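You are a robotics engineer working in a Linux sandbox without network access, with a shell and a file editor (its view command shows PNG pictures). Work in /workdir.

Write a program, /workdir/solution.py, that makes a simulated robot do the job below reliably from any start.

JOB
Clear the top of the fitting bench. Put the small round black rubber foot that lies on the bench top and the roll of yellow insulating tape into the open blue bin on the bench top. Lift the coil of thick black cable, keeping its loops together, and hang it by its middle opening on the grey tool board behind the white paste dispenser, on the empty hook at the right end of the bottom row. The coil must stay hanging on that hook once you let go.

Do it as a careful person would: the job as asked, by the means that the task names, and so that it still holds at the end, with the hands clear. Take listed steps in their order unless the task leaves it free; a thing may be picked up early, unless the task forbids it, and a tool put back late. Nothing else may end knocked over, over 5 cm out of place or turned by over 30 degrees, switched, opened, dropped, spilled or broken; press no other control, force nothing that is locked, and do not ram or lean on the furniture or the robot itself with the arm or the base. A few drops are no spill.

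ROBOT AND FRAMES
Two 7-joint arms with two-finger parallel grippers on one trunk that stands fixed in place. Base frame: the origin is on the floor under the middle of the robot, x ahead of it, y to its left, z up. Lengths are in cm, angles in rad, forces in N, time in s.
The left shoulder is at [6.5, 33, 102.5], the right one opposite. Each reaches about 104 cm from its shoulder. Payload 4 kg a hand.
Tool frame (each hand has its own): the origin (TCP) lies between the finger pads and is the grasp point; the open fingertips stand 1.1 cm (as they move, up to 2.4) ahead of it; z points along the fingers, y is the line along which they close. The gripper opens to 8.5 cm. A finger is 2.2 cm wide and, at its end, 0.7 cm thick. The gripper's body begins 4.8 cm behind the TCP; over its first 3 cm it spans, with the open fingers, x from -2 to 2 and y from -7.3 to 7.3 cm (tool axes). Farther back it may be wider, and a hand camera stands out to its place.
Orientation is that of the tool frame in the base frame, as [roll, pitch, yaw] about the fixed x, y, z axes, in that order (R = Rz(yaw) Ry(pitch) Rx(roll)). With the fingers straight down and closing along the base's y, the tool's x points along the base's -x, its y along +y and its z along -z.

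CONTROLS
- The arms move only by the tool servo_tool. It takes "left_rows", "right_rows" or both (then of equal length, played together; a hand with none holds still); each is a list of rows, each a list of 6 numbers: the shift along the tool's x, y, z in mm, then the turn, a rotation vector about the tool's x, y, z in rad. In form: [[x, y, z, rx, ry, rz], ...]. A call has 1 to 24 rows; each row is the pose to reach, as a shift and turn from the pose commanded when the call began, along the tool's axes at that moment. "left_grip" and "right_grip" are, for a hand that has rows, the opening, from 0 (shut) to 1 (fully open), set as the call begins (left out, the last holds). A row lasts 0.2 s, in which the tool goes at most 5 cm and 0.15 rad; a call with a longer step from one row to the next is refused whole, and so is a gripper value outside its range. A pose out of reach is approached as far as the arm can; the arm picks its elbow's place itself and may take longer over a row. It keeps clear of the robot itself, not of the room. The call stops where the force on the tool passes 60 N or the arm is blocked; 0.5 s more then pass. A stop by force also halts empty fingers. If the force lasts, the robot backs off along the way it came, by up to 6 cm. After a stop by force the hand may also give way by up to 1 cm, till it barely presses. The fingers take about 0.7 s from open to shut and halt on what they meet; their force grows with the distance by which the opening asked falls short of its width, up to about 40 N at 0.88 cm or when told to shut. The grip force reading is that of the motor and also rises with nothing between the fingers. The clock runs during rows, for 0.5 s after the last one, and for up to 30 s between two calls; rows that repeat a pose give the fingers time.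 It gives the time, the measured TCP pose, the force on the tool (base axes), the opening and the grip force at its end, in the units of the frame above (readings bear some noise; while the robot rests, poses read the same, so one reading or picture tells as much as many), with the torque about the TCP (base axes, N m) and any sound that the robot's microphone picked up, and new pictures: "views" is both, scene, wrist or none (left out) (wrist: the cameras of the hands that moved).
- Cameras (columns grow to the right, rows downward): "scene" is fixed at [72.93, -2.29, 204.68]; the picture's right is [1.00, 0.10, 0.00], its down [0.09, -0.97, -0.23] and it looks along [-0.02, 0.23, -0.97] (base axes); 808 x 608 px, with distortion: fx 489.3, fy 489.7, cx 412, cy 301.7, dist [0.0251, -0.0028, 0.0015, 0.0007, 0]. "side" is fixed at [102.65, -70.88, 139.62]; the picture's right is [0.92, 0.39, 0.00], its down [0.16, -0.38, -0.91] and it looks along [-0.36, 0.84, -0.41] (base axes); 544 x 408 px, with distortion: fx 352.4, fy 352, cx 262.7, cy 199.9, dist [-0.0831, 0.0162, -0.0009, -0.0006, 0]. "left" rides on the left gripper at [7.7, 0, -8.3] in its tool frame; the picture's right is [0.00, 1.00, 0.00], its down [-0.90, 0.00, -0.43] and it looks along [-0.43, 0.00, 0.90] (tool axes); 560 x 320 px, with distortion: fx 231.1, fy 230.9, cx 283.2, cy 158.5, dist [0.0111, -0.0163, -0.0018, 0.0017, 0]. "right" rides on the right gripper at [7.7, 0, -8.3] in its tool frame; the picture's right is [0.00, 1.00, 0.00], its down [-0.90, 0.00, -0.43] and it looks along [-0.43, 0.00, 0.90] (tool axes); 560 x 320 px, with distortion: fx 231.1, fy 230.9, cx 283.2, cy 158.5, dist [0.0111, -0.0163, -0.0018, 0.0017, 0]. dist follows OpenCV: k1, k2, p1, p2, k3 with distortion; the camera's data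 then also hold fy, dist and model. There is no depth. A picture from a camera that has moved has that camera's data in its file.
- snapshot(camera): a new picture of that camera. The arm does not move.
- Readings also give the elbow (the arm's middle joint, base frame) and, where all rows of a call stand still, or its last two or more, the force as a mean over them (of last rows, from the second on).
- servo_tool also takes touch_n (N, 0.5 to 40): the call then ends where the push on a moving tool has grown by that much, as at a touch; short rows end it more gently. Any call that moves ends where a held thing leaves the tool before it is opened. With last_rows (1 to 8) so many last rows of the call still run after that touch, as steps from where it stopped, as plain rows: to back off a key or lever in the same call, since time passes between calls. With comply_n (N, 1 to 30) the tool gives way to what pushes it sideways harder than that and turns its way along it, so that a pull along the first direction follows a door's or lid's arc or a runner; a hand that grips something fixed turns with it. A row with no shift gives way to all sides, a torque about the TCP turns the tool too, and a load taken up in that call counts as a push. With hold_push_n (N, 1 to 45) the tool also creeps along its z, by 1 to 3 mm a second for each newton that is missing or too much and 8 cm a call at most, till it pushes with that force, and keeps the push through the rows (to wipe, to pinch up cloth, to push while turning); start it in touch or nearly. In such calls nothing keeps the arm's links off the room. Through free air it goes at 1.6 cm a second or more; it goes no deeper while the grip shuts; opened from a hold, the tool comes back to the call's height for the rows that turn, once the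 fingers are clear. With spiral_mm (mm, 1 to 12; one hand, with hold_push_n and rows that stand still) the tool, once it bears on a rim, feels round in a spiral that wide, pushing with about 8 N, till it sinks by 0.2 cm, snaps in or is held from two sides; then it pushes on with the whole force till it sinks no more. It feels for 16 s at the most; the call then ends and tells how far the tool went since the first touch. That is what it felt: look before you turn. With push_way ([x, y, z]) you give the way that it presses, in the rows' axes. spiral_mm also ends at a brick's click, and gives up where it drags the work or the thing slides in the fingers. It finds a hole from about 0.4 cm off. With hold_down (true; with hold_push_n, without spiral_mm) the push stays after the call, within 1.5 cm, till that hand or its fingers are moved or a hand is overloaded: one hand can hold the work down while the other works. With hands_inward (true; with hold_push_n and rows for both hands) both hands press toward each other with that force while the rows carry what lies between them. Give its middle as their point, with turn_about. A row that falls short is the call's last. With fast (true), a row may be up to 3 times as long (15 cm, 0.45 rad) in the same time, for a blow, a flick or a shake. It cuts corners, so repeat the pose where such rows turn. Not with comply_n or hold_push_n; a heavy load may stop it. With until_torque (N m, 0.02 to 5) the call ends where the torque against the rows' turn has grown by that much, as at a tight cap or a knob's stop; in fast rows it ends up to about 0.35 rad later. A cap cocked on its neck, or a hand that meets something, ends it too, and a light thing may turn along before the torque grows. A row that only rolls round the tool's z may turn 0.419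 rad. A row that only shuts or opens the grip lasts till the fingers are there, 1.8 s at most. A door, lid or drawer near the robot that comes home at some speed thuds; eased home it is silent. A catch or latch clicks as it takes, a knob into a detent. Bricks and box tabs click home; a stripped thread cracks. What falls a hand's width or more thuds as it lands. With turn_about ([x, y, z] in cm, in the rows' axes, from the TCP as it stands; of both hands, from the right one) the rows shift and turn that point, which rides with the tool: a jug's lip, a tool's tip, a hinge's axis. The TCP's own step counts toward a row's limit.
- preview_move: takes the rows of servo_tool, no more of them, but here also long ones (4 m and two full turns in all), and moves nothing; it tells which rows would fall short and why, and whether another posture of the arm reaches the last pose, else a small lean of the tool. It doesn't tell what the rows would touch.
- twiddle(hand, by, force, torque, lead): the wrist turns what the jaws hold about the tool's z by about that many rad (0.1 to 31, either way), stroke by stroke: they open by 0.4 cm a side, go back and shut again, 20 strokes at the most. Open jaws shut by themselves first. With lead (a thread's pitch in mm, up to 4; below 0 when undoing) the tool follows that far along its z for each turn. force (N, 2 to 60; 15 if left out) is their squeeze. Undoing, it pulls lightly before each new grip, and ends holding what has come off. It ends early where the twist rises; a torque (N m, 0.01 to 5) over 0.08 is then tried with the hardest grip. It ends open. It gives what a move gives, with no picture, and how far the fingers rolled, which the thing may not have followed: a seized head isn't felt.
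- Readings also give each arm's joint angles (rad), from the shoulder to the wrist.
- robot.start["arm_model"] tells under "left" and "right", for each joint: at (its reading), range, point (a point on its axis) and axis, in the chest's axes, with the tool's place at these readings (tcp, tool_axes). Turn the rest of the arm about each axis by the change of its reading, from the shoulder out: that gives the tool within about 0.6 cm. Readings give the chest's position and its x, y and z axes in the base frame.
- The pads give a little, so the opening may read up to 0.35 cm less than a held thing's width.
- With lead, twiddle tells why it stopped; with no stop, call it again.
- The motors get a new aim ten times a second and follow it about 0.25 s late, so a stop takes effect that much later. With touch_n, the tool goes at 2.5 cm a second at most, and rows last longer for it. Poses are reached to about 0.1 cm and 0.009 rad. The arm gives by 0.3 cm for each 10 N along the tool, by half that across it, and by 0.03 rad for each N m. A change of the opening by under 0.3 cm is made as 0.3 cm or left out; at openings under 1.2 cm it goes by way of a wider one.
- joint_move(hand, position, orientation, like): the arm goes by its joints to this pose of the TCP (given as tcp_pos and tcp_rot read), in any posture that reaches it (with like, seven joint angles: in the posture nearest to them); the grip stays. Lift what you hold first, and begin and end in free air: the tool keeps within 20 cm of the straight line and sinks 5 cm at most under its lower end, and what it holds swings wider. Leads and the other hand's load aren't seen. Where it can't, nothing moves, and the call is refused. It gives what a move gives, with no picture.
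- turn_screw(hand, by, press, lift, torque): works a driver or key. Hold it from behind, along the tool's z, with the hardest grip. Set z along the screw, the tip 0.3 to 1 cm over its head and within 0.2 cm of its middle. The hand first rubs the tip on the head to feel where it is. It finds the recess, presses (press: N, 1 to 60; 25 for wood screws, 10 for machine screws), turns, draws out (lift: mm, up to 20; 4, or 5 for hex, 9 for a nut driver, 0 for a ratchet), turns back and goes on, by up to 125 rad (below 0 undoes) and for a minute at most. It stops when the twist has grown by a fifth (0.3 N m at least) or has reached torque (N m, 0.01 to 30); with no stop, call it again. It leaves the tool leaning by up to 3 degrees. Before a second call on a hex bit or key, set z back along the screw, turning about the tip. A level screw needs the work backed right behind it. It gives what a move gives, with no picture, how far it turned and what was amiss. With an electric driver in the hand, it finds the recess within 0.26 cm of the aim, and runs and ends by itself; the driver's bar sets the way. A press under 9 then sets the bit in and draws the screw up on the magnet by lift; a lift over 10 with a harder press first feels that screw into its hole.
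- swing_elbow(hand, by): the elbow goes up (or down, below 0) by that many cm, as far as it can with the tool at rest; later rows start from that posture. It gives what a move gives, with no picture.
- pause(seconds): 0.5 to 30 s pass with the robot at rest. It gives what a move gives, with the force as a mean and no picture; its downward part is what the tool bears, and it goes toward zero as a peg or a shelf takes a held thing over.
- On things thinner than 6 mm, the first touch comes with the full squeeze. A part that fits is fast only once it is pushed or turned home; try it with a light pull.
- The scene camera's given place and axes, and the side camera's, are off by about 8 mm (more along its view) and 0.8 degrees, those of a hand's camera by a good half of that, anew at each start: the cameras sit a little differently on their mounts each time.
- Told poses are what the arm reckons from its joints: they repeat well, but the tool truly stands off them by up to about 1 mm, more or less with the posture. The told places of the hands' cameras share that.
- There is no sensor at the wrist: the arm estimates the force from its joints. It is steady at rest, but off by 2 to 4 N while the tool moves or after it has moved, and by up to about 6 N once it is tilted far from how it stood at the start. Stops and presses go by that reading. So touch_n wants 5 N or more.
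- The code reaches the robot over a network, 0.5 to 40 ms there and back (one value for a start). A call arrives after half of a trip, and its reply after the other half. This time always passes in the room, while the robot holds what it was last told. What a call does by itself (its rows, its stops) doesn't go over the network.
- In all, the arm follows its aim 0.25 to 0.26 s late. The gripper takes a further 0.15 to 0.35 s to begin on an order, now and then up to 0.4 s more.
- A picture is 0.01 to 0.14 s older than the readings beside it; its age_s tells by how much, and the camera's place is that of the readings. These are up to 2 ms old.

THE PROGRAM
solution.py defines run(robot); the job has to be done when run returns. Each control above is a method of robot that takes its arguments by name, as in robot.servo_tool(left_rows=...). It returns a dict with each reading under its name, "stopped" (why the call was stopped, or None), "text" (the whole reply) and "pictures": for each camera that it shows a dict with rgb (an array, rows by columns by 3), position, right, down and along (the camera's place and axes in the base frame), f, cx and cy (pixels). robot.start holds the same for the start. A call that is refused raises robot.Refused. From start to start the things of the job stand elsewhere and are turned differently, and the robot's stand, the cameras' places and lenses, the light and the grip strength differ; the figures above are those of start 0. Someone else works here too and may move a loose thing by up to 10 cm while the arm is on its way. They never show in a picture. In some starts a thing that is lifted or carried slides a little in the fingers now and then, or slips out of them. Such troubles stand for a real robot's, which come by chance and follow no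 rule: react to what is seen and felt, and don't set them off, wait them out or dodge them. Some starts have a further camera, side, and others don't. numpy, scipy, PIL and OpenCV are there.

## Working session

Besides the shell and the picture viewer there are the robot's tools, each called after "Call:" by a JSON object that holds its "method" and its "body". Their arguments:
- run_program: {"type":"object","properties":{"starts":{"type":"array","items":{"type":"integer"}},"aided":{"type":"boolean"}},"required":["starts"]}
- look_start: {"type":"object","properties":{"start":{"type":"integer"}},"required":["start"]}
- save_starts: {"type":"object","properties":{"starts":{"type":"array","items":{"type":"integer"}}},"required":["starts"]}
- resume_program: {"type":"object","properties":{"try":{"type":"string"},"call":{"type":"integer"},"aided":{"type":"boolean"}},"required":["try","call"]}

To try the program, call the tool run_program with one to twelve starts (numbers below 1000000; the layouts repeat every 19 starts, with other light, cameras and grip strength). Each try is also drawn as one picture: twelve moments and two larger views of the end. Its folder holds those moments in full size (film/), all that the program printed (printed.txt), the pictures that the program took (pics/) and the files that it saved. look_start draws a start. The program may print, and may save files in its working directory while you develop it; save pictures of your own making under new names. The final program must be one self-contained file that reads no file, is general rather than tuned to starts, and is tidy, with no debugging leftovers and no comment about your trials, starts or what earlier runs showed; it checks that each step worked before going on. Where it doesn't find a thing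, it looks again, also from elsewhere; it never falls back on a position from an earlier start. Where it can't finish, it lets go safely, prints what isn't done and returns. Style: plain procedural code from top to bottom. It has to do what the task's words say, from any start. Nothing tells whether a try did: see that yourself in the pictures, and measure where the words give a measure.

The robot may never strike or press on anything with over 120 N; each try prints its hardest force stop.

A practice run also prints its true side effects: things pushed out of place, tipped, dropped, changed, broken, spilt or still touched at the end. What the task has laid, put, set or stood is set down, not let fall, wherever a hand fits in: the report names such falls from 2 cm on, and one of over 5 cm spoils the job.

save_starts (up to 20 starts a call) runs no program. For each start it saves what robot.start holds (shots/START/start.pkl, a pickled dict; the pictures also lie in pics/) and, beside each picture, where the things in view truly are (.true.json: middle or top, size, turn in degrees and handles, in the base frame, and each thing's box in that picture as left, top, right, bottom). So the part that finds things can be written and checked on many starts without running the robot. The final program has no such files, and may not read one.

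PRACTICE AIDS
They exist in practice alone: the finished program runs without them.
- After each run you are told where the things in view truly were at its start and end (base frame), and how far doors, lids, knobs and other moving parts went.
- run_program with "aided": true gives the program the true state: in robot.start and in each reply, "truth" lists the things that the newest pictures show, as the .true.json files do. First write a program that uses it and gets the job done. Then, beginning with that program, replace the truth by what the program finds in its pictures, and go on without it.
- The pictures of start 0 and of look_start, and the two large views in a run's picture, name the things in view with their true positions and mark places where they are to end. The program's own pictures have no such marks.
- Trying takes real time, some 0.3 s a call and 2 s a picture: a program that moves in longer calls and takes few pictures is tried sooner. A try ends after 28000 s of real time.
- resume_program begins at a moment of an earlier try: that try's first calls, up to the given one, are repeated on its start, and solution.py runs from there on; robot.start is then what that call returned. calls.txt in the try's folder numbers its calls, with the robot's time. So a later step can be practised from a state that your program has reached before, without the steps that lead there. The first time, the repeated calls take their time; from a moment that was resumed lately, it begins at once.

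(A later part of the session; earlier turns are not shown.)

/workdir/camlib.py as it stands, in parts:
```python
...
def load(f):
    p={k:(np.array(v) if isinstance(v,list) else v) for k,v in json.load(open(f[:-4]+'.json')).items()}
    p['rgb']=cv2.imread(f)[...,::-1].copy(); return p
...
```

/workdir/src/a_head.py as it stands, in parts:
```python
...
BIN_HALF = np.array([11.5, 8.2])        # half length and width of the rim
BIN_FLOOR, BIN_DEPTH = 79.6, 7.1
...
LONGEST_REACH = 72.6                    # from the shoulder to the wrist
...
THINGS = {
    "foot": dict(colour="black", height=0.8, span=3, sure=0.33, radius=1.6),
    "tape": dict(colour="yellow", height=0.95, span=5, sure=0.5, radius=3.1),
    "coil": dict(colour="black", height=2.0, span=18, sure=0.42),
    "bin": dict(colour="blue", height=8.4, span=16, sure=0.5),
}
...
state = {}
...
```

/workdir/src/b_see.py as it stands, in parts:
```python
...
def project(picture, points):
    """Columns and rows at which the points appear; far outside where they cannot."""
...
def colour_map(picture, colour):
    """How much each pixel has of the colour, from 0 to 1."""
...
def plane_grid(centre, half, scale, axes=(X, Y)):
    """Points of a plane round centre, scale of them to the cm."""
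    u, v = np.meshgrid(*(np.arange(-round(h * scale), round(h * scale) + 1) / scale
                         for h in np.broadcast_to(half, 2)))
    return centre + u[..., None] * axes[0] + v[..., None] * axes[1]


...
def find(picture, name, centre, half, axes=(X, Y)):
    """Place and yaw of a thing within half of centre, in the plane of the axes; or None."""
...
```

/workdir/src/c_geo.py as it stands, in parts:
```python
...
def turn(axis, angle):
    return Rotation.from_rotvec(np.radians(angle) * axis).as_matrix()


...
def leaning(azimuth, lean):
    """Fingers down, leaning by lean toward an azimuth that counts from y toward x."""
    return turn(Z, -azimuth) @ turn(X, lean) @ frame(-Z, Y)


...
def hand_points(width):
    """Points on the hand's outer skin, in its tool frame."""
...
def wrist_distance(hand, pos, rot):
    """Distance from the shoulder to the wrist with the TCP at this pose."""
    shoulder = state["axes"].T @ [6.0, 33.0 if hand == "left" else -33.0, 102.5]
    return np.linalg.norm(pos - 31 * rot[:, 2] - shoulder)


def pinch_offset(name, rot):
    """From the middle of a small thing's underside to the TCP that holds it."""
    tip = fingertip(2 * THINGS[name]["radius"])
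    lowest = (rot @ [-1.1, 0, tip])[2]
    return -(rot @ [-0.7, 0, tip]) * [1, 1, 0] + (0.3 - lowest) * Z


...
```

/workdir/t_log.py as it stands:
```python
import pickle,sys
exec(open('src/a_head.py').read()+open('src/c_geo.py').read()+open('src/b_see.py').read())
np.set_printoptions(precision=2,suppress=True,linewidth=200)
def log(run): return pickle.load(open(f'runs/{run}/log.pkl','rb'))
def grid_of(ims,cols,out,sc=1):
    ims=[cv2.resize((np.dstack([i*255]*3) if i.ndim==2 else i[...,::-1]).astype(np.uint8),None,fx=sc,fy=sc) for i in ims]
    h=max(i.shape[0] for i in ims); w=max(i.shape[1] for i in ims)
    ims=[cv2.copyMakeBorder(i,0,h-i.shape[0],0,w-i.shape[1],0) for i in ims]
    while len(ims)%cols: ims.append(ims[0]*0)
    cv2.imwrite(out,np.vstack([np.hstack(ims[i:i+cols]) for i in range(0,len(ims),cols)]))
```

```bash
cd /workdir && ls runs/023_start6 && grep -n -E "^(foot|tape|coil):|Not done|plan_|find " runs/023_start6/printed.txt | cut -c1-170 | head -90
```

```text
calls.txt
film
film.png
log.pkl
pics
printed.txt
solution.py
1:   find foot pic 0 [29.3 50.1 78.8] s0.66 yaw 0 err [ 0.2 -0.8  0. ]
2:   find tape pic 0 [15.7 55.2 79. ] s0.81 yaw 0 err [ 0.  -0.8  0. ]
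3:   find coil pic 0 [ 2.6 81.4 80. ] s0.78 yaw 84 err [-0.  -0.6 -1.2]
4:   find bin pic 0 [59.2 60.1 86.4] s0.84 yaw -2 err [-0.5 -0.3  3.6]
7:   find bin pic 4 [59.2 61.5 86.4] s0.72 yaw -4 err [-0.5  1.1  3.6]
8:   find foot pic 4 None 
9:   find tape pic 4 None 
10:    plan_drop pos [55.4 62.2 82.4] lean 32 room 1.3 z [-0.06  0.53 -0.85]
12:   find foot pic 5 [29.5 51.1 78.8] s0.91 yaw 0 err [0.3 0.2 0. ]
13:    plan_pinch  z [ 0.09  0.52 -0.85]
16:   find foot pic 6 [29.4 50.8 78.8] s0.84 yaw 0 err [ 0.3 -0.1  0. ]
18:   find foot pic 7 [29.4 50.8 78.8] s0.86 yaw 0 err [ 0.3 -0.1  0. ]
20:   find foot pic 8 [29.3 50.6 78.8] s0.80 yaw 0 err [ 0.2 -0.3  0. ]
27:    plan_drop pos [55.4 62.2 82.4] lean 32 room 1.3 z [-0.06  0.53 -0.85]
30:   find bin pic 9 [58.8 61.5 86.4] s0.87 yaw -4 err [-1.   1.1  3.6]
45:   find bin pic 10 [59.  61.6 86.4] s0.71 yaw -4 err [-0.5  1.1  3.5]
46:   find foot pic 10 [55.3 63.4 80.4] s0.80 yaw 0 err [ 0.1  0.7 -0.3]
47:   find tape pic 10 None 
48:   find bin pic 11 [59.2 61.4 86.4] s0.71 yaw -2 err [-0.2  1.   3.5]
49:   find foot pic 11 [55.3 63.4 80.4] s0.80 yaw 0 err [ 0.1  0.7 -0.3]
50:   find tape pic 11 None 
51:    plan_drop pos [61.1 63.9 82. ] lean 38 room 1.3 z [ 0.33  0.52 -0.79]
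53:   find tape pic 12 [15.9 56.5 79. ] s0.68 yaw 0 err [0.3 0.5 0. ]
54:    plan_pinch  z [-0.4   0.47 -0.79]
57:   find tape pic 13 [15.8 56.3 79. ] s0.53 yaw 0 err [0.2 0.3 0. ]
60:   find tape pic 14 None 
61:tape: the tape is no longer where it was
64:   find bin pic 15 [59.  61.5 86.4] s0.71 yaw -4 err [-0.5  1.1  3.5]
65:   find foot pic 15 [55.3 63.4 80.4] s0.79 yaw 0 err [ 0.1  0.7 -0.3]
66:   find tape pic 15 None 
67:    plan_drop pos [60.9 63.9 82. ] lean 38 room 1.3 z [ 0.34  0.51 -0.79]
69:   find tape pic 16 [24.  55.8 79. ] s0.56 yaw 0 err [0.7 0.4 0. ]
71:   find tape pic 17 [23.6 55.8 79. ] s0.69 yaw 0 err [0.3 0.4 0. ]
72:    plan_pinch  z [ 0.11  0.61 -0.79]
75:   find tape pic 18 [23.5 55.4 79. ] s0.53 yaw 0 err [0.2 0.  0. ]
77:   find tape pic 19 None 
78:tape: the tape is no longer where it was
81:   find bin pic 20 [59.2 61.4 86.4] s0.71 yaw -2 err [-0.2  0.9  3.5]
82:   find foot pic 20 [55.3 63.4 80.4] s0.80 yaw 0 err [ 0.1  0.7 -0.3]
83:   find tape pic 20 None 
84:    plan_drop pos [61.1 63.8 82. ] lean 38 room 1.3 z [ 0.33  0.52 -0.79]
86:   find tape pic 21 [23.6 55.8 79. ] s0.69 yaw 0 err [0.3 0.4 0. ]
87:    plan_pinch  z [-0.11  0.61 -0.79]
90:   find tape pic 22 [23.5 55.4 79. ] s0.52 yaw 0 err [0.2 0.1 0. ]
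92:   find tape pic 23 None 
93:tape: the tape is no longer where it was
96:   find bin pic 24 [59.  61.4 86.4] s0.71 yaw -4 err [-0.5  1.   3.5]
97:   find foot pic 24 [55.3 63.4 80.4] s0.79 yaw 0 err [ 0.1  0.7 -0.3]
98:   find tape pic 24 None 
99:    plan_drop pos [62.  63.8 82. ] lean 35 room 1.5 z [ 0.23  0.52 -0.82]
101:   find tape pic 25 [23.6 55.8 79. ] s0.68 yaw 0 err [0.3 0.4 0. ]
102:    plan_pinch  z [-0.1   0.56 -0.82]
105:   find tape pic 26 [23.5 55.5 79. ] s0.53 yaw 0 err [0.2 0.2 0. ]
107:   find tape pic 27 None 
108:tape: the tape is no longer where it was
111:   find bin pic 28 [59.  61.5 86.4] s0.72 yaw -4 err [-0.5  1.1  3.5]
112:   find foot pic 28 [55.4 63.4 80.4] s0.79 yaw 0 err [ 0.2  0.7 -0.3]
113:   find tape pic 28 None 
114:    plan_drop pos [60.9 63.9 82. ] lean 38 room 1.3 z [ 0.34  0.51 -0.79]
116:   find tape pic 29 [23.6 55.8 79. ] s0.68 yaw 0 err [0.3 0.4 0. ]
117:    plan_pinch  z [-0.11  0.61 -0.79]
120:   find tape pic 30 [23.5 55.4 79. ] s0.52 yaw 0 err [0.2 0.1 0. ]
122:   find tape pic 31 None 
123:tape: the tape is no longer where it was
126:   find bin pic 32 [59.2 61.4 86.4] s0.71 yaw -2 err [-0.2  0.9  3.5]
127:   find foot pic 32 [55.3 63.4 80.4] s0.80 yaw 0 err [ 0.1  0.7 -0.3]
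128:   find tape pic 32 None 
129:    plan_drop pos [61.1 63.8 82. ] lean 38 room 1.3 z [ 0.33  0.52 -0.79]
131:   find tape pic 33 [23.5 55.8 79. ] s0.69 yaw 0 err [0.2 0.4 0. ]
132:    plan_pinch  z [-0.11  0.61 -0.79]
135:   find tape pic 34 [23.6 55.4 79. ] s0.51 yaw 0 err [0.3 0.1 0. ]
137:   find tape pic 35 None 
138:tape: the tape is no longer where it was
141:   find bin pic 36 [59.2 61.4 86.4] s0.72 yaw -2 err [-0.2  1.   3.5]
142:   find foot pic 36 [55.3 63.4 80.4] s0.80 yaw 0 err [ 0.1  0.7 -0.3]
143:   find tape pic 36 None 
144:    plan_drop pos [61.1 63.9 82. ] lean 38 room 1.3 z [ 0.33  0.52 -0.79]
146:   find tape pic 37 [23.6 55.8 79. ] s0.68 yaw 0 err [0.3 0.4 0. ]
147:    plan_pinch  z [-0.11  0.61 -0.79]
150:   find tape pic 38 [23.6 55.4 79. ] s0.52 yaw 0 err [0.3 0.1 0. ]
152:   find tape pic 39 None 
153:tape: the tape is no longer where it was
156:   find bin pic 40 [59.  61.5 86.4] s0.71 yaw -4 err [-0.5  1.1  3.5]
157:   find foot pic 40 [55.3 63.4 80.4] s0.80 yaw 0 err [ 0.1  0.7 -0.3]
158:   find tape pic 40 None 
159:    plan_drop pos [60.9 63.9 82. ] lean 38 room 1.3 z [ 0.34  0.51 -0.79]
161:   find tape pic 41 [23.6 55.8 79. ] s0.70 yaw 0 err [0.3 0.4 0. ]
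162:    plan_pinch  z [-0.11  0.61 -0.79]
165:   find tape pic 42 [23.6 55.4 79. ] s0.51 yaw 0 err [0.3 0.1 0. ]
167:   find tape pic 43 None 
```

```bash
cd /workdir && cat > /tmp/a.py <<'E'
exec(open('t_log.py').read())
L=log('023_start6')
ims=[]
for i in (17,18,19):
    p=L[i]['pic']; ims+= [p['rgb'], colour_map(p,'yellow')*p['clear']+0.2*(1-p['clear'])]
grid_of(ims,2,'v/a.png')
E
python /tmp/a.py
```

```text
(no output)
```

View /workdir/v/a.png

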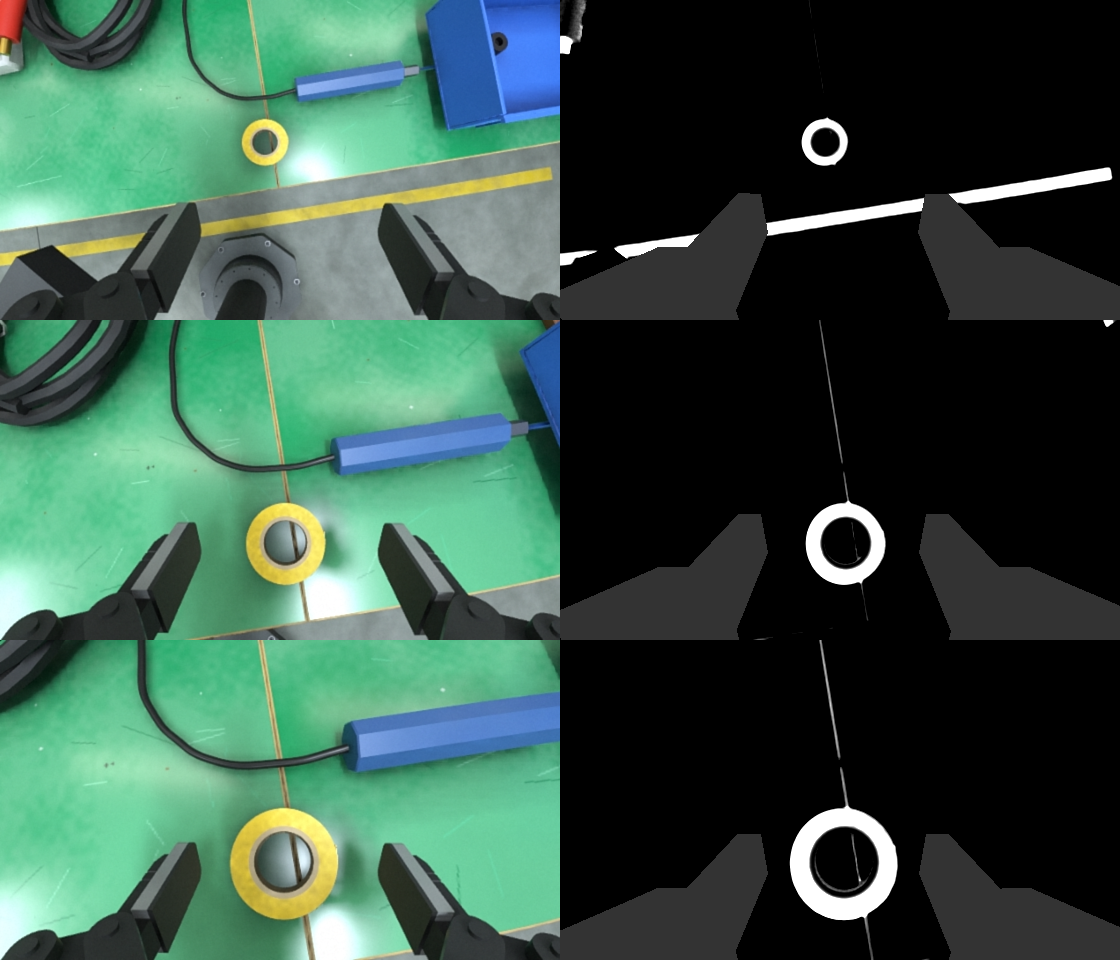

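```bash
cd /workdir && ls runs/*/log.pkl && cat t_hand.py | head -40; cat t_scene.py; grep -n -A60 "plan_drop" runs/023_start0/printed.txt | cut -c1-190 | sed -n 1,110p
```

```text
runs/018_start1/log.pkl
runs/019_start1/log.pkl
runs/020_start1/log.pkl
runs/021_start1/log.pkl
runs/022_start1/log.pkl
runs/023_start0/log.pkl
runs/023_start6/log.pkl
exec(open('/workdir/t_log.py').read())
from scipy.optimize import minimize
import time
def coil_in_hand(picture, hand, middle, axes):
    gauge = ring_gauge(picture); held = np.array([0,0,1.05])
    def pose(v):
        twist = Rotation.from_rotvec(np.radians(v[:3])*6).as_matrix()
        return held + twist @ (middle - held) + [v[3], 0, v[4]], twist @ axes
    def cost(v):
        m, a = pose(v); return 0.004 * v @ v - gauge(hand['pos'] + hand['rot'] @ m, hand['rot'] @ a)
    r = minimize(cost, np.zeros(5), method='Nelder-Mead', options=dict(initial_simplex=np.vstack([np.zeros(5), np.eye(5)]), xatol=.05, fatol=.002, maxfev=250))
    return (*pose(r.x), r.x, -cost(np.zeros(5)), -r.fun)
if __name__=='__main__':
  for run in sys.argv[1:]:
    L=log(run); nominal=None
    for i,e in enumerate(L):
        if e['cam']!='left': continue
        t=e['truth']['tied cable coil']; c=e['axes'].T@t['centre']; h=e['hand']
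        if 'pick_coil' in e['who'] and h['pos'][2]<82:
            c0=c.copy(); c0[2]=80; nominal=(h['rot'].T@(c0-h['pos']), h['rot'].T@e['axes'].T@turn(Z,t['yaw'])); t0=h['rot'].T@(c-h['pos'])
        if nominal and 3<h['width']<5.8:
            s=time.time(); m,a,v,s0,s1=coil_in_hand(e['pic'],h,*nominal)
            est=m+a@nominal[1].T@(t0-nominal[0]); tru=h['rot'].T@(c-h['pos'])
            print(i,e['who'],'v',v,'%.2f %.2f'%(s0,s1),'true shift',tru-t0,'est shift',est-t0,'%.1fs'%(time.time()-s))
import pickle,json,time,sys
exec(open('src/a_head.py').read()+open('src/c_geo.py').read()+open('src/b_see.py').read())
np.set_printoptions(precision=1,suppress=True,linewidth=200)
for s in range(20):
    d=pickle.load(open(f'shots/{s}/start.pkl','rb')); p=d['pictures']['scene']
    th={t['name']:t for t in json.load(open(f'shots/{s}/pics/000_scene.true.json'))['things']}
    t0=time.time(); h,f,b=find_bench(p); A=turn(Z,h)
    p={**p,**{k:A.T@p[k] for k in ('position','right','down','along')}}
    out='%2d %.1f %.1f %.1f'%(s,h,f,b)
    for n,tn in (('foot','rubber foot'),('tape','insulating tape'),('coil','tied cable coil'),('bin','parts bin')):
        r=find(p,n,np.array([30,f+20,BENCH_TOP+THINGS[n]['height']]),(60,22))
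        tr=A.T@th[tn]['centre']
        out+=' | %s '%n+('NONE' if r is None else '%s %.2f'%((r['place']-tr)[:2],r['score'])+('' if n in('foot','tape') else ' %d'%((r['yaw']+h-th[tn]['yaw']+(90 if n=='bin' else 0)+90)%180-90)))
    print(out,'%.1fs'%(time.time()-t0))
10:    plan_drop pos [70.4 62.5 82.3] lean 41 room 0.8 z [ 0.22  0.62 -0.75]
11-4 20 view_from_above/swing r [ 36.2  45.4 101. ] z [ 0.08  0.46 -0.88] F [-1.1 -1.5  1.9] w 8.51 q [ 0.6  0.5 -0.2  1.4  0.2  0.7 -0.2] Ez 139 
12-   find foot pic 5 [34.9 53.7 78.8] s0.85 yaw 0 err [-0.4 -0.   0. ]
13-    plan_pinch  z [ 0.11  0.65 -0.75]
14-6 22 pick_small/swing r [34.7 52.7 96.7] z [ 0.11  0.64 -0.76] F [-1.1 -1.8  2.1] w 8.51 q [ 0.6  0.7 -0.3  1.5  0.6  0.4 -0.6] Ez 136 
15-7 26 pick_small/move r [34.8 52.7 88.8] z [ 0.11  0.64 -0.76] F [-1.8 -0.8  2.1] w 5.52 q [ 0.7  0.8 -0.1  1.6  0.7  0.2 -0.7] Ez 133 
16-   find foot pic 6 [35.  53.7 78.8] s0.94 yaw 0 err [-0.3 -0.   0. ]
17-9 29 pick_small/move r [34.8 52.8 83.7] z [ 0.11  0.64 -0.76] F [-1.9 -2.5  2.1] w 5.52 q [ 0.8  0.8  0.1  1.6  0.7  0.  -0.8] Ez 131 
18-      true foot [29.3 56.9 78.8] tilt 0 yaw 19.0
19-   find foot pic 7 None 
20-foot: the foot is no longer where it was
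21-11 32 withdraw/drive r [34.9 52.7 98.1] z [ 0.11  0.65 -0.75] F [-1.3 -2.4  2. ] w 5.52 q [ 0.5  0.6 -0.3  1.5  0.6  0.4 -0.6] Ez 136 
22-12 33 view_from_above/set_opening r [34.9 52.8 98.1] z [ 0.11  0.65 -0.75] F [-1.  -2.3  2.2] w 8.51 q [ 0.5  0.6 -0.3  1.5  0.6  0.4 -0.6] Ez 136 
23-13 38 view_from_above/swing r [ 70.3  46.4 101. ] z [ 0.08  0.46 -0.88] F [-1.6 -1.3  2.2] w 8.51 q [ 0.1  0.9  0.   0.6 -0.3  1.2  0.6] Ez 128 
24-   find bin pic 8 [72.7 60.6 86.4] s0.87 yaw 0 err [-1.3 -0.6  3.6]
25-   find foot pic 8 None 
26-   find tape pic 8 None 
27:    plan_drop pos [70.4 62.7 82.3] lean 41 room 0.8 z [ 0.22  0.62 -0.75]
28-15 41 view_from_above/swing r [ 35.9  46.7 101. ] z [ 0.09  0.46 -0.88] F [-1.3 -1.9  2.1] w 8.51 q [ 0.6  0.6 -0.2  1.3  0.2  0.8 -0.2] Ez 138 
29-   find foot pic 9 [28.7 57.  78.8] s0.87 yaw 0 err [-0.5  0.1  0. ]
30-17 42 view_from_above/swing r [ 29.7  50.  100.9] z [ 0.08  0.46 -0.88] F [-0.7 -1.1  1.1] w 8.51 q [ 0.8  0.6  0.   1.2  0.1  0.8 -0.2] Ez 137 
31-   find foot pic 10 [28.9 56.9 78.8] s0.88 yaw 0 err [-0.4  0.1  0. ]
32-    plan_pinch  z [ 0.11  0.65 -0.75]
33-19 45 pick_small/swing r [28.8 56.  96.8] z [ 0.12  0.65 -0.75] F [-1.1 -1.8  1.9] w 8.51 q [ 1.1  0.7  0.6  1.4 -0.5  0.4  0.2] Ez 133 
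34-20 48 pick_small/move r [28.7 55.9 88.7] z [ 0.11  0.65 -0.76] F [-1.9 -2.1  1.7] w 5.52 q [ 1.1  0.8  0.4  1.4 -0.6  0.2  0.2] Ez 131 
35-   find foot pic 11 [29.  56.8 78.8] s0.92 yaw 0 err [-0.3 -0.   0. ]
36-22 51 pick_small/move r [28.8 56.  83.7] z [ 0.11  0.65 -0.76] F [-2.7 -1.8  3.1] w 5.52 q [ 1.   0.9  0.3  1.5 -0.6  0.1  0.3] Ez 128 
37-   find foot pic 12 [29.  56.8 78.8] s0.77 yaw 0 err [-0.3 -0.   0. ]
38-24 53 pick_small/move r [28.9 55.8 80.7] z [ 0.11  0.64 -0.76] F [-1.3 -1.8  3.1] w 5.52 q [ 1.   0.9  0.3  1.5 -0.6  0.1  0.3] Ez 127 
39-   find foot pic 13 [29.  56.8 78.8] s0.65 yaw 0 err [-0.3 -0.   0. ]
40-26 56 pick_small/set_opening r [28.9 55.8 80.8] z [ 0.11  0.65 -0.76] F [-0.7 -2.   4.1] w 2.85 q [ 1.   0.9  0.3  1.5 -0.6  0.1  0.3] Ez 127 
41-27 57 pick_small/carry r [28.8 55.9 82.2] z [ 0.11  0.64 -0.76] F [-1.8 -1.9  1.8] w 2.85 q [ 1.   0.9  0.3  1.5 -0.6  0.1  0.3] Ez 128 
42-      true foot [29.  57.  80.2] tilt 0 yaw 20.0
43-28 58 drop_in_bin/carry r [28.8 55.8 92. ] z [ 0.11  0.64 -0.76] F [-1.  -1.8  2.6] w 2.85 q [ 1.1  0.8  0.5  1.4 -0.6  0.3  0.3] Ez 132 
44-      true foot [29.1 56.9 90. ] tilt 0 yaw 20.0
45:    plan_drop pos [70.4 62.7 82.3] lean 41 room 0.8 z [ 0.22  0.62 -0.75]
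46-29 62 drop_in_bin/carry r [70.5 60.  93.5] z [ 0.23  0.62 -0.75] F [-1.2 -2.3  1.5] w 2.8 q [ 0.3  1.2  0.4  0.5 -0.6  0.8  0.4] Ez 119 
47-      true foot [70.9 61.1 90.8] tilt 0 yaw 10.0
48-   find bin pic 14 [72.1 61.9 86.4] s0.86 yaw -2 err [-2.   0.8  3.6]
49-31 66 drop_in_bin/carry r [70.4 62.1 86.3] z [ 0.23  0.62 -0.75] F [-0.8 -2.3  2.8] w 2.8 q [ 0.3  1.3  0.4  0.4 -0.6  0.8  0.4] Ez 114 
50-      true foot [70.8 63.1 83.6] tilt 1 yaw 10.0
51-32 68 drop_in_bin/carry r [70.4 62.6 84. ] z [ 0.23  0.62 -0.75] F [-2.5 -2.8  3.1] w 2.8 q [ 0.3  1.3  0.3  0.4 -0.6  0.7  0.4] Ez 112 
52-      true foot [70.8 63.7 81.3] tilt 1 yaw 10.0
53-      true bin [74.  61.5 83.1] tilt 5 yaw 46.0
54-33 70 drop_in_bin/feel r [70.5 62.6 83.6] z [ 0.23  0.62 -0.75] F [-2.1 -2.8  4.8] w 2.8 q [ 0.3  1.3  0.3  0.4 -0.6  0.7  0.4] Ez 112 stopped in row 8 (right hand): the force on the tool
55-      true foot [70.9 63.6 80.9] tilt 1 yaw 10.0
56-34 72 drop_in_bin/set_opening r [70.4 62.7 83.6] z [ 0.23  0.62 -0.75] F [-1.9 -2.3  2.7] w 3.81 q [ 0.3  1.4  0.3  0.4 -0.6  0.7  0.4] Ez 111 
57-      true bin [73.9 61.9 83.2] tilt 7 yaw 48.0
58-35 73 drop_in_bin/move r [70.4 62.4 86.3] z [ 0.23  0.62 -0.75] F [-1.1 -2.8  2.2] w 3.81 q [ 0.3  1.3  0.3  0.4 -0.6  0.8  0.3] Ez 113 
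59-36 75 drop_in_bin/move r [70.4 59.7 94.3] z [ 0.23  0.62 -0.75] F [-2.1 -2.8  2.9] w 3.81 q [ 0.3  1.1  0.3  0.5 -0.5  0.8  0.4] Ez 120 
60-37 76 withdraw/drive r [70.4 59.7 98. ] z [ 0.23  0.62 -0.75] F [-1.8 -0.8  2.4] w 3.81 q [ 0.3  1.1  0.3  0.4 -0.5  0.9  0.3] Ez 120 
61-38 78 view_from_above/set_opening r [70.4 59.7 98. ] z [ 0.23  0.62 -0.75] F [-1.7 -0.8  2.3] w 8.48 q [ 0.3  1.1  0.3  0.4 -0.5  0.9  0.3] Ez 120 
62-39 80 view_from_above/swing r [ 70.3  46.6 101. ] z [ 0.09  0.46 -0.88] F [-1.4 -1.8  2.3] w 8.48 q [ 0.2  0.9  0.1  0.6 -0.3  1.2  0.6] Ez 128 
63-   find bin pic 15 [72.7 61.5 86.4] s0.85 yaw 2 err [-1.2 -0.4  3.4]
64-   find foot pic 15 [70.4 64.3 80.4] s0.79 yaw 0 err [-0.4  0.6 -0.4]
65-   find tape pic 15 None 
66-   find bin pic 16 [72.7 61.5 86.4] s0.85 yaw 2 err [-1.2 -0.4  3.4]
67-   find foot pic 16 [70.4 64.3 80.4] s0.79 yaw 0 err [-0.4  0.6 -0.4]
68-   find tape pic 16 None 
69:    plan_drop pos [74.3 63.8 81.9] lean 47 room -0.2 z [ 0.34  0.65 -0.68]
70-42 83 view_from_above/swing r [ 47.3  44.4 101.1] z [ 0.08  0.46 -0.88] F [-0.7 -0.8  1.5] w 8.48 q [ 0.4  0.6 -0.   1.3 -0.1  0.8  0.2] Ez 138 
71-   find tape pic 17 [46.1 52.8 79. ] s0.77 yaw 0 err [-0.4  0.2  0. ]
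72-    plan_pinch  z [-0.37  0.63 -0.68]
73-44 86 pick_small/swing r [46.5 52.1 96.3] z [-0.37  0.64 -0.68] F [-2.1 -3.   2.3] w 8.48 q [-0.1  1.  -1.   1.1  0.2  0.7  0.9] Ez 124 
74-45 90 pick_small/move r [46.5 52.  88.3] z [-0.37  0.63 -0.68] F [-0.8 -2.2  2. ] w 8.48 q [-0.1  1.1 -0.9  1.2  0.2  0.6  1. ] Ez 120 
75-   find tape pic 18 [46.4 52.4 79. ] s0.68 yaw 0 err [-0.1 -0.2  0. ]
76-47 93 pick_small/move r [46.9 51.7 83.3] z [-0.37  0.63 -0.68] F [-1.7 -1.7  1.8] w 8.48 q [-0.2  1.2 -0.9  1.2  0.2  0.5  1. ] Ez 117 
77-   find tape pic 19 [46.4 52.5 79. ] s0.61 yaw 0 err [-0.1 -0.1  0. ]
78-49 95 pick_small/move r [46.8 51.7 80.3] z [-0.36  0.64 -0.68] F [-0.4 -1.1  1.8] w 8.48 q [-0.2  1.3 -0.9  1.2  0.2  0.5  1.1] Ez 115 
79-   find tape pic 20 [46.4 52.5 79. ] s0.51 yaw 0 err [-0.1 -0.1  0. ]
80-51 97 pick_small/set_opening r [46.8 51.7 80.4] z [-0.36  0.64 -0.68] F [-0.4 -1.2  2. ] w 6.21 q [-0.2  1.3 -0.9  1.2  0.2  0.5  1.1] Ez 115 
81-52 98 pick_small/carry r [46.8 51.7 81.9] z [-0.36  0.64 -0.68] F [-1.9 -2.3  1.6] w 6.21 q [-0.2  1.3 -0.9  1.2  0.2  0.5  1. ] Ez 116 
82-      true tape [46.3 52.5 80.5] tilt 0 yaw 135.0
83-53 100 drop_in_bin/carry r [46.8 55.1 92. ] z [-0.36  0.64 -0.68] F [-2.3 -2.2  0.9] w 6.21 q [-0.1  1.1 -1.   1.1  0.2  0.7  0.9] Ez 120 
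84-      true tape [46.3 55.9 90.6] tilt 0 yaw 135.0
85:    plan_drop pos [74.3 63.8 81.9] lean 47 room -0.2 z [ 0.34  0.65 -0.68]
86-54 103 drop_in_bin/carry r [74.2 61.5 92.9] z [ 0.34  0.65 -0.68] F [-0.9 -2.6  2.4] w 6.21 q [ 0.2  1.2 -0.2  0.5  0.2  0.6  0. ] Ez 118 
87-      true tape [74.7 62.2 91.5] tilt 0 yaw 78.0
88-   find bin pic 21 [72.3 62.7 86.4] s0.89 yaw 2 err [-1.6  0.7  3.4]
89-56 107 drop_in_bin/carry r [74.2 63.2 86. ] z [ 0.34  0.65 -0.68] F [-1.2 -2.5  1.9] w 6.21 q [ 0.2  1.3 -0.2  0.4  0.2  0.6  0. ] Ez 112 
90-      true tape [74.7 64.1 84.5] tilt 0 yaw 78.0
91-57 109 drop_in_bin/carry r [74.3 63.8 83.8] z [ 0.34  0.65 -0.68] F [-1.8 -3.5  5.5] w 6.21 q [ 0.2  1.4 -0.2  0.3  0.2  0.6  0. ] Ez 110 
92-      true foot [70.9 63.5 80.6] tilt 4 yaw 12.0
93-      true tape [74.7 64.6 82.3] tilt 0 yaw 78.0
94-58 111 drop_in_bin/feel r [74.4 63.9 83.5] z [ 0.34  0.65 -0.68] F [-1.3 -4.   8.7] w 6.21 q [ 0.2  1.4 -0.2  0.3  0.2  0.6  0. ] Ez 109 
95-      true tape [74.9 64.7 82.1] tilt 1 yaw 77.0
96-59 114 drop_in_bin/set_opening r [74.4 63.8 83.7] z [ 0.34  0.65 -0.68] F [-1.  -3.8  2.9] w 7.28 q [ 0.2  1.4 -0.2  0.3  0.2  0.6  0. ] Ez 109 
97-      true foot [70.5 62.3 80.6] tilt 5 yaw 15.0
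98-      true tape [74.7 63.4 81.2] tilt 22 yaw 72.0
99-      true bin [73.8 60.9 82.9] tilt 5 yaw 52.0
100-60 115 drop_in_bin/move r [74.1 63.5 85. ] z [ 0.34  0.65 -0.68] F [-0.6 -2.3  1.5] w 7.28 q [ 0.2  1.4 -0.2  0.4  0.2  0.6 -0. ] Ez 111 
101-61 117 drop_in_bin/move r [74.3 60.8 94. ] z [ 0.34  0.65 -0.68] F [-2.4 -1.8  2.4] w 7.28 q [ 0.2  1.2 -0.2  0.5  0.2  0.6  0. ] Ez 119 
102-62 118 withdraw/drive r [74.2 60.8 97.9] z [ 0.34  0.65 -0.68] F [-0.7 -3.   3. ] w 7.28 q [ 0.2  1.2 -0.2  0.4  0.2  0.7  0. ] Ez 119 
103-63 120 view_from_above/set_opening r [74.2 60.8 97.9] z [ 0.34  0.65 -0.68] F [-0.8 -2.9  2.9] w 8.51 q [ 0.2  1.2 -0.2  0.4  0.2  0.7  0. ] Ez 119 
104-64 123 view_from_above/swing r [ 70.3  47.5 101.1] z [ 0.08  0.46 -0.88] F [ 0.2 -2.2  1.9] w 8.51 q [ 0.2  1.   0.2  0.6 -0.5  1.2  0.6] Ez 127 
105-   find bin pic 22 [72.7 60.6 86.4] s0.79 yaw 6 err [-1.  -0.3  3.5]
106-   find foot pic 22 [70.2 62.8 80.4] s0.73 yaw 0 err [-0.3  0.5 -0.2]
107-   find tape pic 22 [74.5 63.9 80.5] s0.73 yaw 0 err [-0.2  0.6 -0.7]
108-66 126 park/swing r [ 55.   23.1 118. ] z [ 0.01  0.5  -0.86] F [-0.7 -2.4  1.5] w 8.51 q [-0.2  0.2 -0.2  1.4 -0.3  1.2  0.8] Ez 144 
109-68 135 survey_hook/swing l [ 20.   63.1 106. ] z [ 0.08  0.99 -0.09] F [ 1.4 -0.8  1.3] w 8.51 q [ 1.5  1.4  1.7  2.1 -0.3  0.1  0.5] Ez 111 
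110-70 138 survey_hook/move l [ 21.5  87.1 113.1] z [ 0.09  0.99 -0.09] F [-0.6 -2.5  0.2] w 8.51 q [ 0.9  1.1  1.5  1.7 -0.2 -0.1  0.6] Ez 121 
111-72 140 survey_hook/move l [21.3 87.1 98. ] z [ 0.09  0.99 -0.08] F [ 2.1 -1.4  1.7] w 8.51 q [ 0.8  1.4  1.4  1.8 -0.3 -0.3  0.5] Ez 107 
112-74 143 survey_hook/move l [ 20.   63.1 106.1] z [ 0.08  0.99 -0.09] F [-0.1 -2.7  0.7] w 8.51 q [ 1.5  1.3  1.7  2.1 -0.3  0.1  0.5] Ez 111 
113-   hook [ 20.1 121.7 118.1] err [ 0.7 -0.3 -0.2]
114-75 149 view_from_above/swing l [ 11.6  52.9 106. ] z [-0.    0.21 -0.98] F [ 0.6 -2.5 -2.1] w 8.51 q [ 1.2  0.2  1.1  1.7 -0.   1.2 -0.8] Ez 144 
115-   find coil pic 26 [11.7 61.4 80. ] s0.70 yaw 2 err [ 0.6  0.  -1.2]
116-    plan_coil_grasp  z [-0.34 -0.01 -0.94]
117-77 153 pick_coil/swing l [27.9 62.  96. ] z [-0.35 -0.01 -0.94] F [ 0.5 -2.3 -0.7] w 8.51 q [ 0.4  1.1  0.7  0.6 -0.4  1.9 -0.8] Ez 123 
118-78 156 pick_coil/move l [25.5 61.9 89.4] z [-0.34 -0.01 -0.94] F [-1.4 -1.6 -0.2] w 6.64 q [ 0.5  1.   0.7  0.9 -0.4  1.7 -0.8] Ez 124 
119-   ring pic 27 0.53
```

```bash
cd /workdir && cat > /tmp/a.py <<'E'
exec(open('t_log.py').read())
state['axes']=turn(Z,-45)
for ht in (19.4,14.4):
  box=dict(place=np.array([ht+54.6,61.2,86]),yaw=0)
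  for name in ('foot','tape'):
    radius=THINGS[name]['radius']; skin=hand_points(2*radius+.8); floor=box['place']*[1,1,0]+BIN_FLOOR*Z
    print(ht,name, 'a:',list(range(-8,7)))
    for b in np.arange(6.6-radius,-1.1,-1):
        row=''
        for a in range(-8,7):
            best=(-9,0,0)
            for az,lean in itertools.product(range(-10,51,10),range(26,51,3)):
                rot=leaning(az,lean); off=pinch_offset(name,rot); spot=floor+[a,b,0]
                if wrist_distance('right',spot+off,rot)>LONGEST_REACH: continue
                ins=spot+off+skin@rot.T-floor
                room=np.maximum(np.min(BIN_HALF-.7-np.abs(ins[:,:2]),axis=1),ins[:,2]-BIN_DEPTH).min()
                best=max(best,(room,az,lean))
            row+=' %4.1f/%2d/%2d'%best
        print('%4.1f'%b,row)
E
python /tmp/a.py
cat > /tmp/b.py <<'E'
exec(open('t_log.py').read())
import glob,json
cases=[]
for run in ('022_start1','023_start0','023_start6'):
    for i,e in enumerate(log(run)):
        t=e['truth'].get('insulating tape')
        if t is None or e['cam'] not in('right','scene') : continue
        if run=='023_start6' and i>24: continue
        c=e['axes'].T@t['centre']; px=project(e['pic'],c)
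        h,w=e['pic']['rgb'].shape[:2]
        if c[2]<81.3 and 20<px[0]<w-20 and 20<px[1]<h-20 and (c[2]>79.5)==(c[0]>52): cases.append((run[-1]+'/'+str(i)+e['cam'][0],e['pic'],c))
for s in range(0,19,3):
    d=pickle.load(open(f'shots/{s}/start.pkl','rb')); p=d['pictures']['scene']
    th={t['name']:t for t in json.load(open(f'shots/{s}/pics/000_scene.true.json'))['things']}
    cases.append(('S%d'%s,p,np.array(th['insulating tape']['centre'])))
_o=outline
for label,p,c in cases:
    out='%-8s d%4.0f'%(label,np.linalg.norm(p['position']-c))
    for hgt,r0,r1,r2 in ((0,1.9,3.1,3.1),(.85,1.9,3.1,3.1),(.85,2.05,3.05,3.3),(.6,2.1,3.1,3.4)):
        def outline(name,yaw,scale,eye):
            g=plane_grid(np.zeros(3),5,scale); r=np.hypot(g[...,0],g[...,1])
            return (r>r0)&(r<r1),(r<1)|(r>r2)&(r<r2+1)
        THINGS['tape']['sure']=-1
        f=find(p,'tape',c+hgt*Z,2)
        out+=' | %.2f %5.1f %5.1f'%(f['score'],*(f['place']-c)[:2])
    print(out)
E
python /tmp/b.py
```

```text
19.4 foot a: [-8, -7, -6, -5, -4, -3, -2, -1, 0, 1, 2, 3, 4, 5, 6]
 5.0  -2.5/ 0/47 -1.8/ 0/50 -1.1/ 0/50 -1.1/10/47 -0.5/10/50  0.0/10/50  0.3/20/47  0.0/20/50  0.3/30/50  0.3/30/50 -9.0/ 0/ 0 -9.0/ 0/ 0 -9.0/ 0/ 0 -9.0/ 0/ 0 -9.0/ 0/ 0
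 4.0  -2.5/ 0/47 -1.8/ 0/47 -1.1/ 0/50 -0.4/ 0/50 -0.4/10/47  0.2/10/47  0.2/20/47  0.3/30/47  0.3/30/47  0.3/40/50 -0.2/30/50 -9.0/ 0/ 0 -9.0/ 0/ 0 -9.0/ 0/ 0 -9.0/ 0/ 0
 3.0  -1.7/-10/50 -1.6/ 0/44 -1.0/ 0/47 -0.2/ 0/47 -0.2/10/44  0.0/10/47  0.4/20/44  0.5/30/44  0.3/40/47  0.3/40/47  0.1/30/47 -0.3/40/50 -0.4/30/50 -9.0/ 0/ 0 -9.0/ 0/ 0
 2.0  -1.7/-10/50 -0.8/-10/50 -0.9/ 0/44 -0.2/ 0/47 -0.1/10/41  0.3/10/44  0.6/20/41  0.2/30/44  0.2/30/44  0.2/30/44 -0.1/30/47 -0.1/30/47 -0.5/40/50 -0.5/40/50 -0.6/30/50
 1.0  -1.7/-10/50 -0.9/-10/50 -0.9/-10/50 -0.1/ 0/44  0.1/ 0/44  0.2/10/41  0.2/20/41  0.2/20/41 -0.1/30/41 -0.2/20/44 -0.2/20/44 -0.4/30/44 -0.6/30/47 -0.6/30/47 -0.9/30/50
 0.0  -1.7/-10/50 -0.9/-10/44 -0.9/ 0/44 -0.1/ 0/41  0.1/10/38  0.1/20/38  0.1/20/38 -0.2/30/38 -0.2/20/41 -0.2/20/41 -0.5/30/41 -0.6/20/44 -0.8/40/44 -1.0/20/47 -1.1/40/47
-1.0  -1.7/-10/44 -1.0/-10/44 -0.8/ 0/38 -0.3/ 0/38 -0.3/20/35 -0.2/20/35 -0.3/10/38 -0.5/20/38 -0.5/20/38 -0.7/30/38 -0.8/20/41 -0.9/30/41 -1.1/20/44 -1.2/30/44 -1.2/30/44
19.4 tape a: [-8, -7, -6, -5, -4, -3, -2, -1, 0, 1, 2, 3, 4, 5, 6]
 3.5  -3.2/ 0/44 -2.8/ 0/50 -1.8/ 0/50 -0.8/ 0/50 -0.7/10/47 -0.1/10/47 -0.0/20/47  0.0/30/47  0.0/40/50  0.0/40/50 -0.3/30/50 -9.0/ 0/ 0 -9.0/ 0/ 0 -9.0/ 0/ 0 -9.0/ 0/ 0
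 2.5  -2.9/-10/50 -2.8/ 0/50 -1.8/ 0/50 -0.8/ 0/50 -0.6/10/44  0.2/10/44  0.2/20/44  0.2/30/44  0.0/40/47  0.0/40/47 -0.1/30/47 -0.5/40/50 -0.7/30/50 -9.0/ 0/ 0 -9.0/ 0/ 0
 1.5  -2.9/-10/50 -1.9/-10/50 -1.8/ 0/50 -0.8/ 0/47 -0.5/ 0/47  0.0/10/44  0.3/20/41 -0.0/20/44 -0.0/20/44 -0.2/30/44 -0.5/30/47 -0.5/30/47 -0.5/30/47 -0.8/40/50 -0.9/30/50
 0.5  -2.8/-10/44 -1.9/-10/50 -1.1/-10/50 -0.8/ 0/47 -0.2/ 0/44 -0.1/10/41 -0.2/20/41 -0.2/20/41 -0.4/30/41 -0.6/20/44 -0.6/20/44 -0.7/30/44 -0.9/20/47 -1.1/30/47 -1.2/20/50
-0.5  -2.8/-10/44 -1.9/-10/50 -1.3/-10/47 -0.8/ 0/44 -0.3/ 0/41 -0.2/10/38 -0.3/20/38 -0.6/30/38 -0.6/20/41 -0.6/20/41 -0.9/30/41 -1.0/20/44 -1.2/30/44 -1.4/20/47 -1.5/30/47
14.4 foot a: [-8, -7, -6, -5, -4, -3, -2, -1, 0, 1, 2, 3, 4, 5, 6]
 5.0  -1.7/-10/50 -0.8/-10/50  0.0/-10/50 -0.1/ 0/44  0.5/ 0/47  0.7/ 0/47  0.9/10/44  0.7/20/44  0.7/20/44  0.6/20/47  0.6/20/47  0.6/20/47  0.3/30/50  0.3/30/50  0.3/30/50
 4.0  -1.7/-10/50 -0.8/-10/50  0.0/-10/47 -0.1/ 0/44  0.6/ 0/44  0.7/10/41  0.8/20/41  1.2/20/41  0.9/30/44  1.0/40/44  0.9/30/44  0.7/40/47  0.7/40/47  0.3/30/47  0.3/40/50
 3.0  -1.7/-10/50 -0.8/-10/50  0.0/-10/47  0.0/-10/47  0.8/ 0/41  0.7/10/41  1.0/10/41  1.0/10/41  1.1/30/41  1.1/30/41  0.7/40/44  0.7/40/44  0.5/30/44  0.3/40/47  0.3/40/47
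 2.0  -1.7/-10/50 -0.8/-10/50  0.0/-10/44  0.3/-10/44  0.8/ 0/41  0.8/ 0/41  1.0/10/38  1.0/20/38  1.0/20/38  0.6/10/41  0.6/20/41  0.6/20/41  0.2/30/44  0.2/30/44  0.2/30/44
 1.0  -1.7/-10/50 -0.9/-10/50 -0.0/-10/41  0.2/-10/41  0.8/ 0/38  0.9/10/35  0.9/20/35  0.6/20/38  0.6/20/38  0.6/20/38  0.2/30/38  0.2/20/41  0.2/20/41 -0.1/30/41 -0.2/20/44
 0.0  -1.7/-10/50 -0.9/-10/44 -0.1/-10/38  0.1/ 0/35  0.6/ 0/35  0.6/20/32  0.5/10/35  0.5/10/35  0.4/20/35  0.1/10/38  0.1/20/38  0.1/20/38 -0.2/30/38 -0.2/20/41 -0.2/20/41
-1.0  -1.7/-10/44 -0.9/-10/41 -0.1/-10/35  0.1/ 0/32  0.3/10/32  0.3/10/32  0.1/20/32  0.1/20/32 -0.0/10/35 -0.2/20/35 -0.2/20/35 -0.3/10/38 -0.5/20/38 -0.5/20/38 -0.7/30/38
14.4 tape a: [-8, -7, -6, -5, -4, -3, -2, -1, 0, 1, 2, 3, 4, 5, 6]
 3.5  -2.8/-10/44 -1.9/-10/50 -1.1/-10/50 -0.6/-10/50  0.2/ 0/44  0.5/ 0/44  0.5/20/41  0.9/20/41  1.0/30/41  0.6/40/44  0.6/30/44  0.6/30/44  0.4/40/47  0.0/40/50  0.0/40/50
 2.5  -2.8/-10/44 -1.9/-10/50 -1.1/-10/50 -0.3/-10/47  0.2/ 0/41  0.4/10/38  0.7/10/41  0.7/30/41  0.7/30/41  0.7/30/41  0.7/30/41  0.3/40/44  0.2/30/44  0.0/40/47  0.0/40/47
 1.5  -2.8/-10/44 -1.9/-10/50 -1.1/-10/41 -0.2/-10/44  0.2/ 0/41  0.5/ 0/41  0.8/10/38  0.6/20/38  0.6/20/38  0.4/10/41  0.3/20/41  0.3/20/41 -0.0/20/44 -0.0/20/44 -0.2/30/44
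 0.5  -2.8/-10/44 -1.9/-10/50 -1.1/-10/41 -0.3/-10/41  0.2/ 0/41  0.6/ 0/38  0.6/20/35  0.6/20/35  0.2/10/38  0.2/20/38  0.2/20/38 -0.2/20/41 -0.2/20/41 -0.4/30/41 -0.6/20/44
-0.5  -2.7/-10/35 -1.9/-10/50 -1.1/-10/41 -0.3/-10/38  0.2/ 0/35  0.1/20/32  0.3/20/32  0.1/10/35  0.0/20/35  0.0/20/35 -0.2/10/38 -0.3/20/38 -0.6/30/38 -0.6/20/41 -0.6/20/41
1/0s     d 137 | 0.82  -0.1  -0.1 | 0.84   0.1  -0.2 | 0.96   0.1  -0.2 | 0.97   0.1  -0.2
1/7s     d 137 | 0.53   0.0  -0.2 | 0.53   0.2  -0.2 | 0.60   0.2  -0.2 | 0.61   0.1  -0.1
0/0s     d 126 | 0.85  -0.2  -1.2 | 0.86  -0.2  -1.2 | 0.96  -0.2  -1.2 | 0.95  -0.2  -1.2
0/1r     d  68 | 0.62   1.0   0.6 | 0.65   0.6  -0.1 | 0.75   0.6  -0.2 | 0.78   0.6  -0.1
0/4r     d  42 | 0.55  -1.7   0.2 | 0.62  -0.9   0.0 | 0.77  -0.8   0.0 | 0.81  -0.8   0.0
0/5r     d  35 | 0.71   0.0   0.2 | 0.80  -0.2   0.2 | 0.96  -0.3   0.1 | 0.98  -0.2   0.2
0/6r     d  24 | 0.57   0.5   0.2 | 0.72   0.0   0.2 | 0.91  -0.1   0.1 | 0.93   0.0   0.1
0/7r     d  20 | 0.39   0.8   0.3 | 0.53   0.0   0.2 | 0.72   0.0   0.1 | 0.74   0.2   0.0
0/8r     d  41 | 0.55  -1.7   0.2 | 0.62  -0.9   0.1 | 0.78  -0.8   0.0 | 0.82  -0.8   0.0
0/9r     d  35 | 0.72  -0.1   0.2 | 0.81  -0.3   0.2 | 0.97  -0.3   0.2 | 0.99  -0.2   0.2
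0/10r    d  37 | 0.63   0.2   0.1 | 0.73  -0.2   0.1 | 0.90  -0.2   0.1 | 0.94  -0.2   0.1
0/11r    d  28 | 0.48   1.1  -0.1 | 0.60   0.2   0.0 | 0.75   0.1   0.0 | 0.77   0.2   0.0
0/15r    d  41 | 0.55  -1.7   0.2 | 0.63  -0.9   0.0 | 0.78  -0.8   0.0 | 0.82  -0.8   0.0
0/16r    d  41 | 0.55  -1.7   0.2 | 0.62  -0.9   0.0 | 0.78  -0.8   0.0 | 0.82  -0.9   0.0
0/17r    d  34 | 0.76  -0.4   0.2 | 0.85  -0.4   0.1 | 0.99  -0.4   0.2 | 1.00  -0.4   0.2
0/18r    d  21 | 0.68  -0.1  -0.2 | 0.84  -0.2  -0.2 | 0.99  -0.2  -0.2 | 0.99  -0.2  -0.2
0/19r    d  16 | 0.60  -0.1  -0.2 | 0.81  -0.2  -0.2 | 0.98  -0.2  -0.2 | 0.99  -0.2  -0.2
0/20r    d  13 | 0.50  -0.1  -0.1 | 0.77  -0.2  -0.1 | 0.96  -0.2  -0.2 | 0.97  -0.2  -0.1
0/22r    d  34 | 0.78  -0.2   0.2 | 0.82  -0.4  -0.1 | 0.93  -0.4  -0.1 | 0.94  -0.4   0.1
6/0s     d 140 | 0.81   0.0  -0.8 | 0.82   0.2  -0.8 | 0.93   0.2  -0.9 | 0.94   0.1  -0.8
6/5r     d  37 | 0.54  -0.6   0.8 | 0.64  -0.1   0.5 | 0.82  -0.1   0.5 | 0.86  -0.2   0.6
6/6r     d  26 | 0.41  -1.3   0.6 | 0.54  -0.6   0.3 | 0.74  -0.4   0.2 | 0.78  -0.6   0.2
6/7r     d  22 | 0.44   0.2   0.0 | 0.47  -0.9   0.5 | 0.65  -0.8   0.3 | 0.67  -1.0   0.4
6/8r     d  20 | 0.55   0.1   0.0 | 0.65   0.6  -0.1 | 0.78   0.4   0.0 | 0.79   0.1   0.1
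6/12r    d  33 | 0.68   0.3   0.5 | 0.78   0.3   0.4 | 0.95   0.3   0.4 | 0.97   0.3   0.4
6/13r    d  21 | 0.52   0.2   0.2 | 0.69   0.2   0.1 | 0.93   0.2   0.2 | 0.96   0.2   0.2
6/15r    d  50 | 0.49  -1.6   0.3 | 0.54  -0.5   0.3 | 0.66  -0.5   0.3 | 0.67  -0.8   0.3
6/16r    d  34 | 0.56   0.8   0.4 | 0.61   0.6   0.3 | 0.74   0.6   0.3 | 0.75   0.7   0.3
6/17r    d  33 | 0.68   0.2   0.4 | 0.78   0.3   0.3 | 0.96   0.3   0.3 | 0.98   0.3   0.4
6/18r    d  21 | 0.52   0.2   0.0 | 0.69   0.2  -0.2 | 0.92   0.2  -0.2 | 0.96   0.2  -0.2
6/19r    d  16 | 0.36   0.2   0.1 | 0.61   0.2   0.0 | 0.85   0.2  -0.2 | 0.89   0.2  -0.2
6/20r    d  49 | 0.50  -1.6   0.3 | 0.55  -0.5   0.3 | 0.66  -0.5   0.3 | 0.68  -0.8   0.3
6/21r    d  33 | 0.69   0.2   0.4 | 0.78   0.3   0.3 | 0.95   0.3   0.3 | 0.97   0.3   0.4
6/22r    d  21 | 0.51   0.2   0.2 | 0.68   0.2   0.1 | 0.92   0.2   0.0 | 0.96   0.2  -0.1
6/23r    d  16 | 0.35   0.2   0.2 | 0.60   0.3   0.1 | 0.83   0.2  -0.1 | 0.88   0.2  -0.1
6/24r    d  50 | 0.49  -1.6   0.3 | 0.54  -0.5   0.3 | 0.66  -0.5   0.3 | 0.68  -0.8   0.3
S0       d 126 | 0.85  -1.0  -0.7 | 0.86  -1.0  -0.8 | 0.96  -1.0  -0.8 | 0.95  -1.0  -0.8
S3       d 124 | 0.88  -0.2   1.3 | 0.89  -0.2   1.3 | 0.98  -0.2   1.3 | 0.97  -0.2   1.3
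S6       d 140 | 0.81  -0.6  -0.6 | 0.82  -0.5  -0.8 | 0.94  -0.5  -0.8 | 0.94  -0.5  -0.7
S9       d 136 | 0.75   0.1  -1.0 | 0.76   0.2  -1.2 | 0.91   0.2  -1.3 | 0.96   0.2  -1.2
S12      d 123 | 0.80   1.3   0.9 | 0.80   1.2   0.8 | 0.91   1.2   0.8 | 0.90   1.2   0.8
S15      d 138 | 0.71  -1.4   2.4 | 0.73  -1.2   2.1 | 0.88  -1.2   2.0 | 0.93  -1.3   2.1
S18      d 134 | 0.74   0.2   1.3 | 0.76   0.0   1.2 | 0.92   0.0   1.2 | 0.96   0.0   1.2
```

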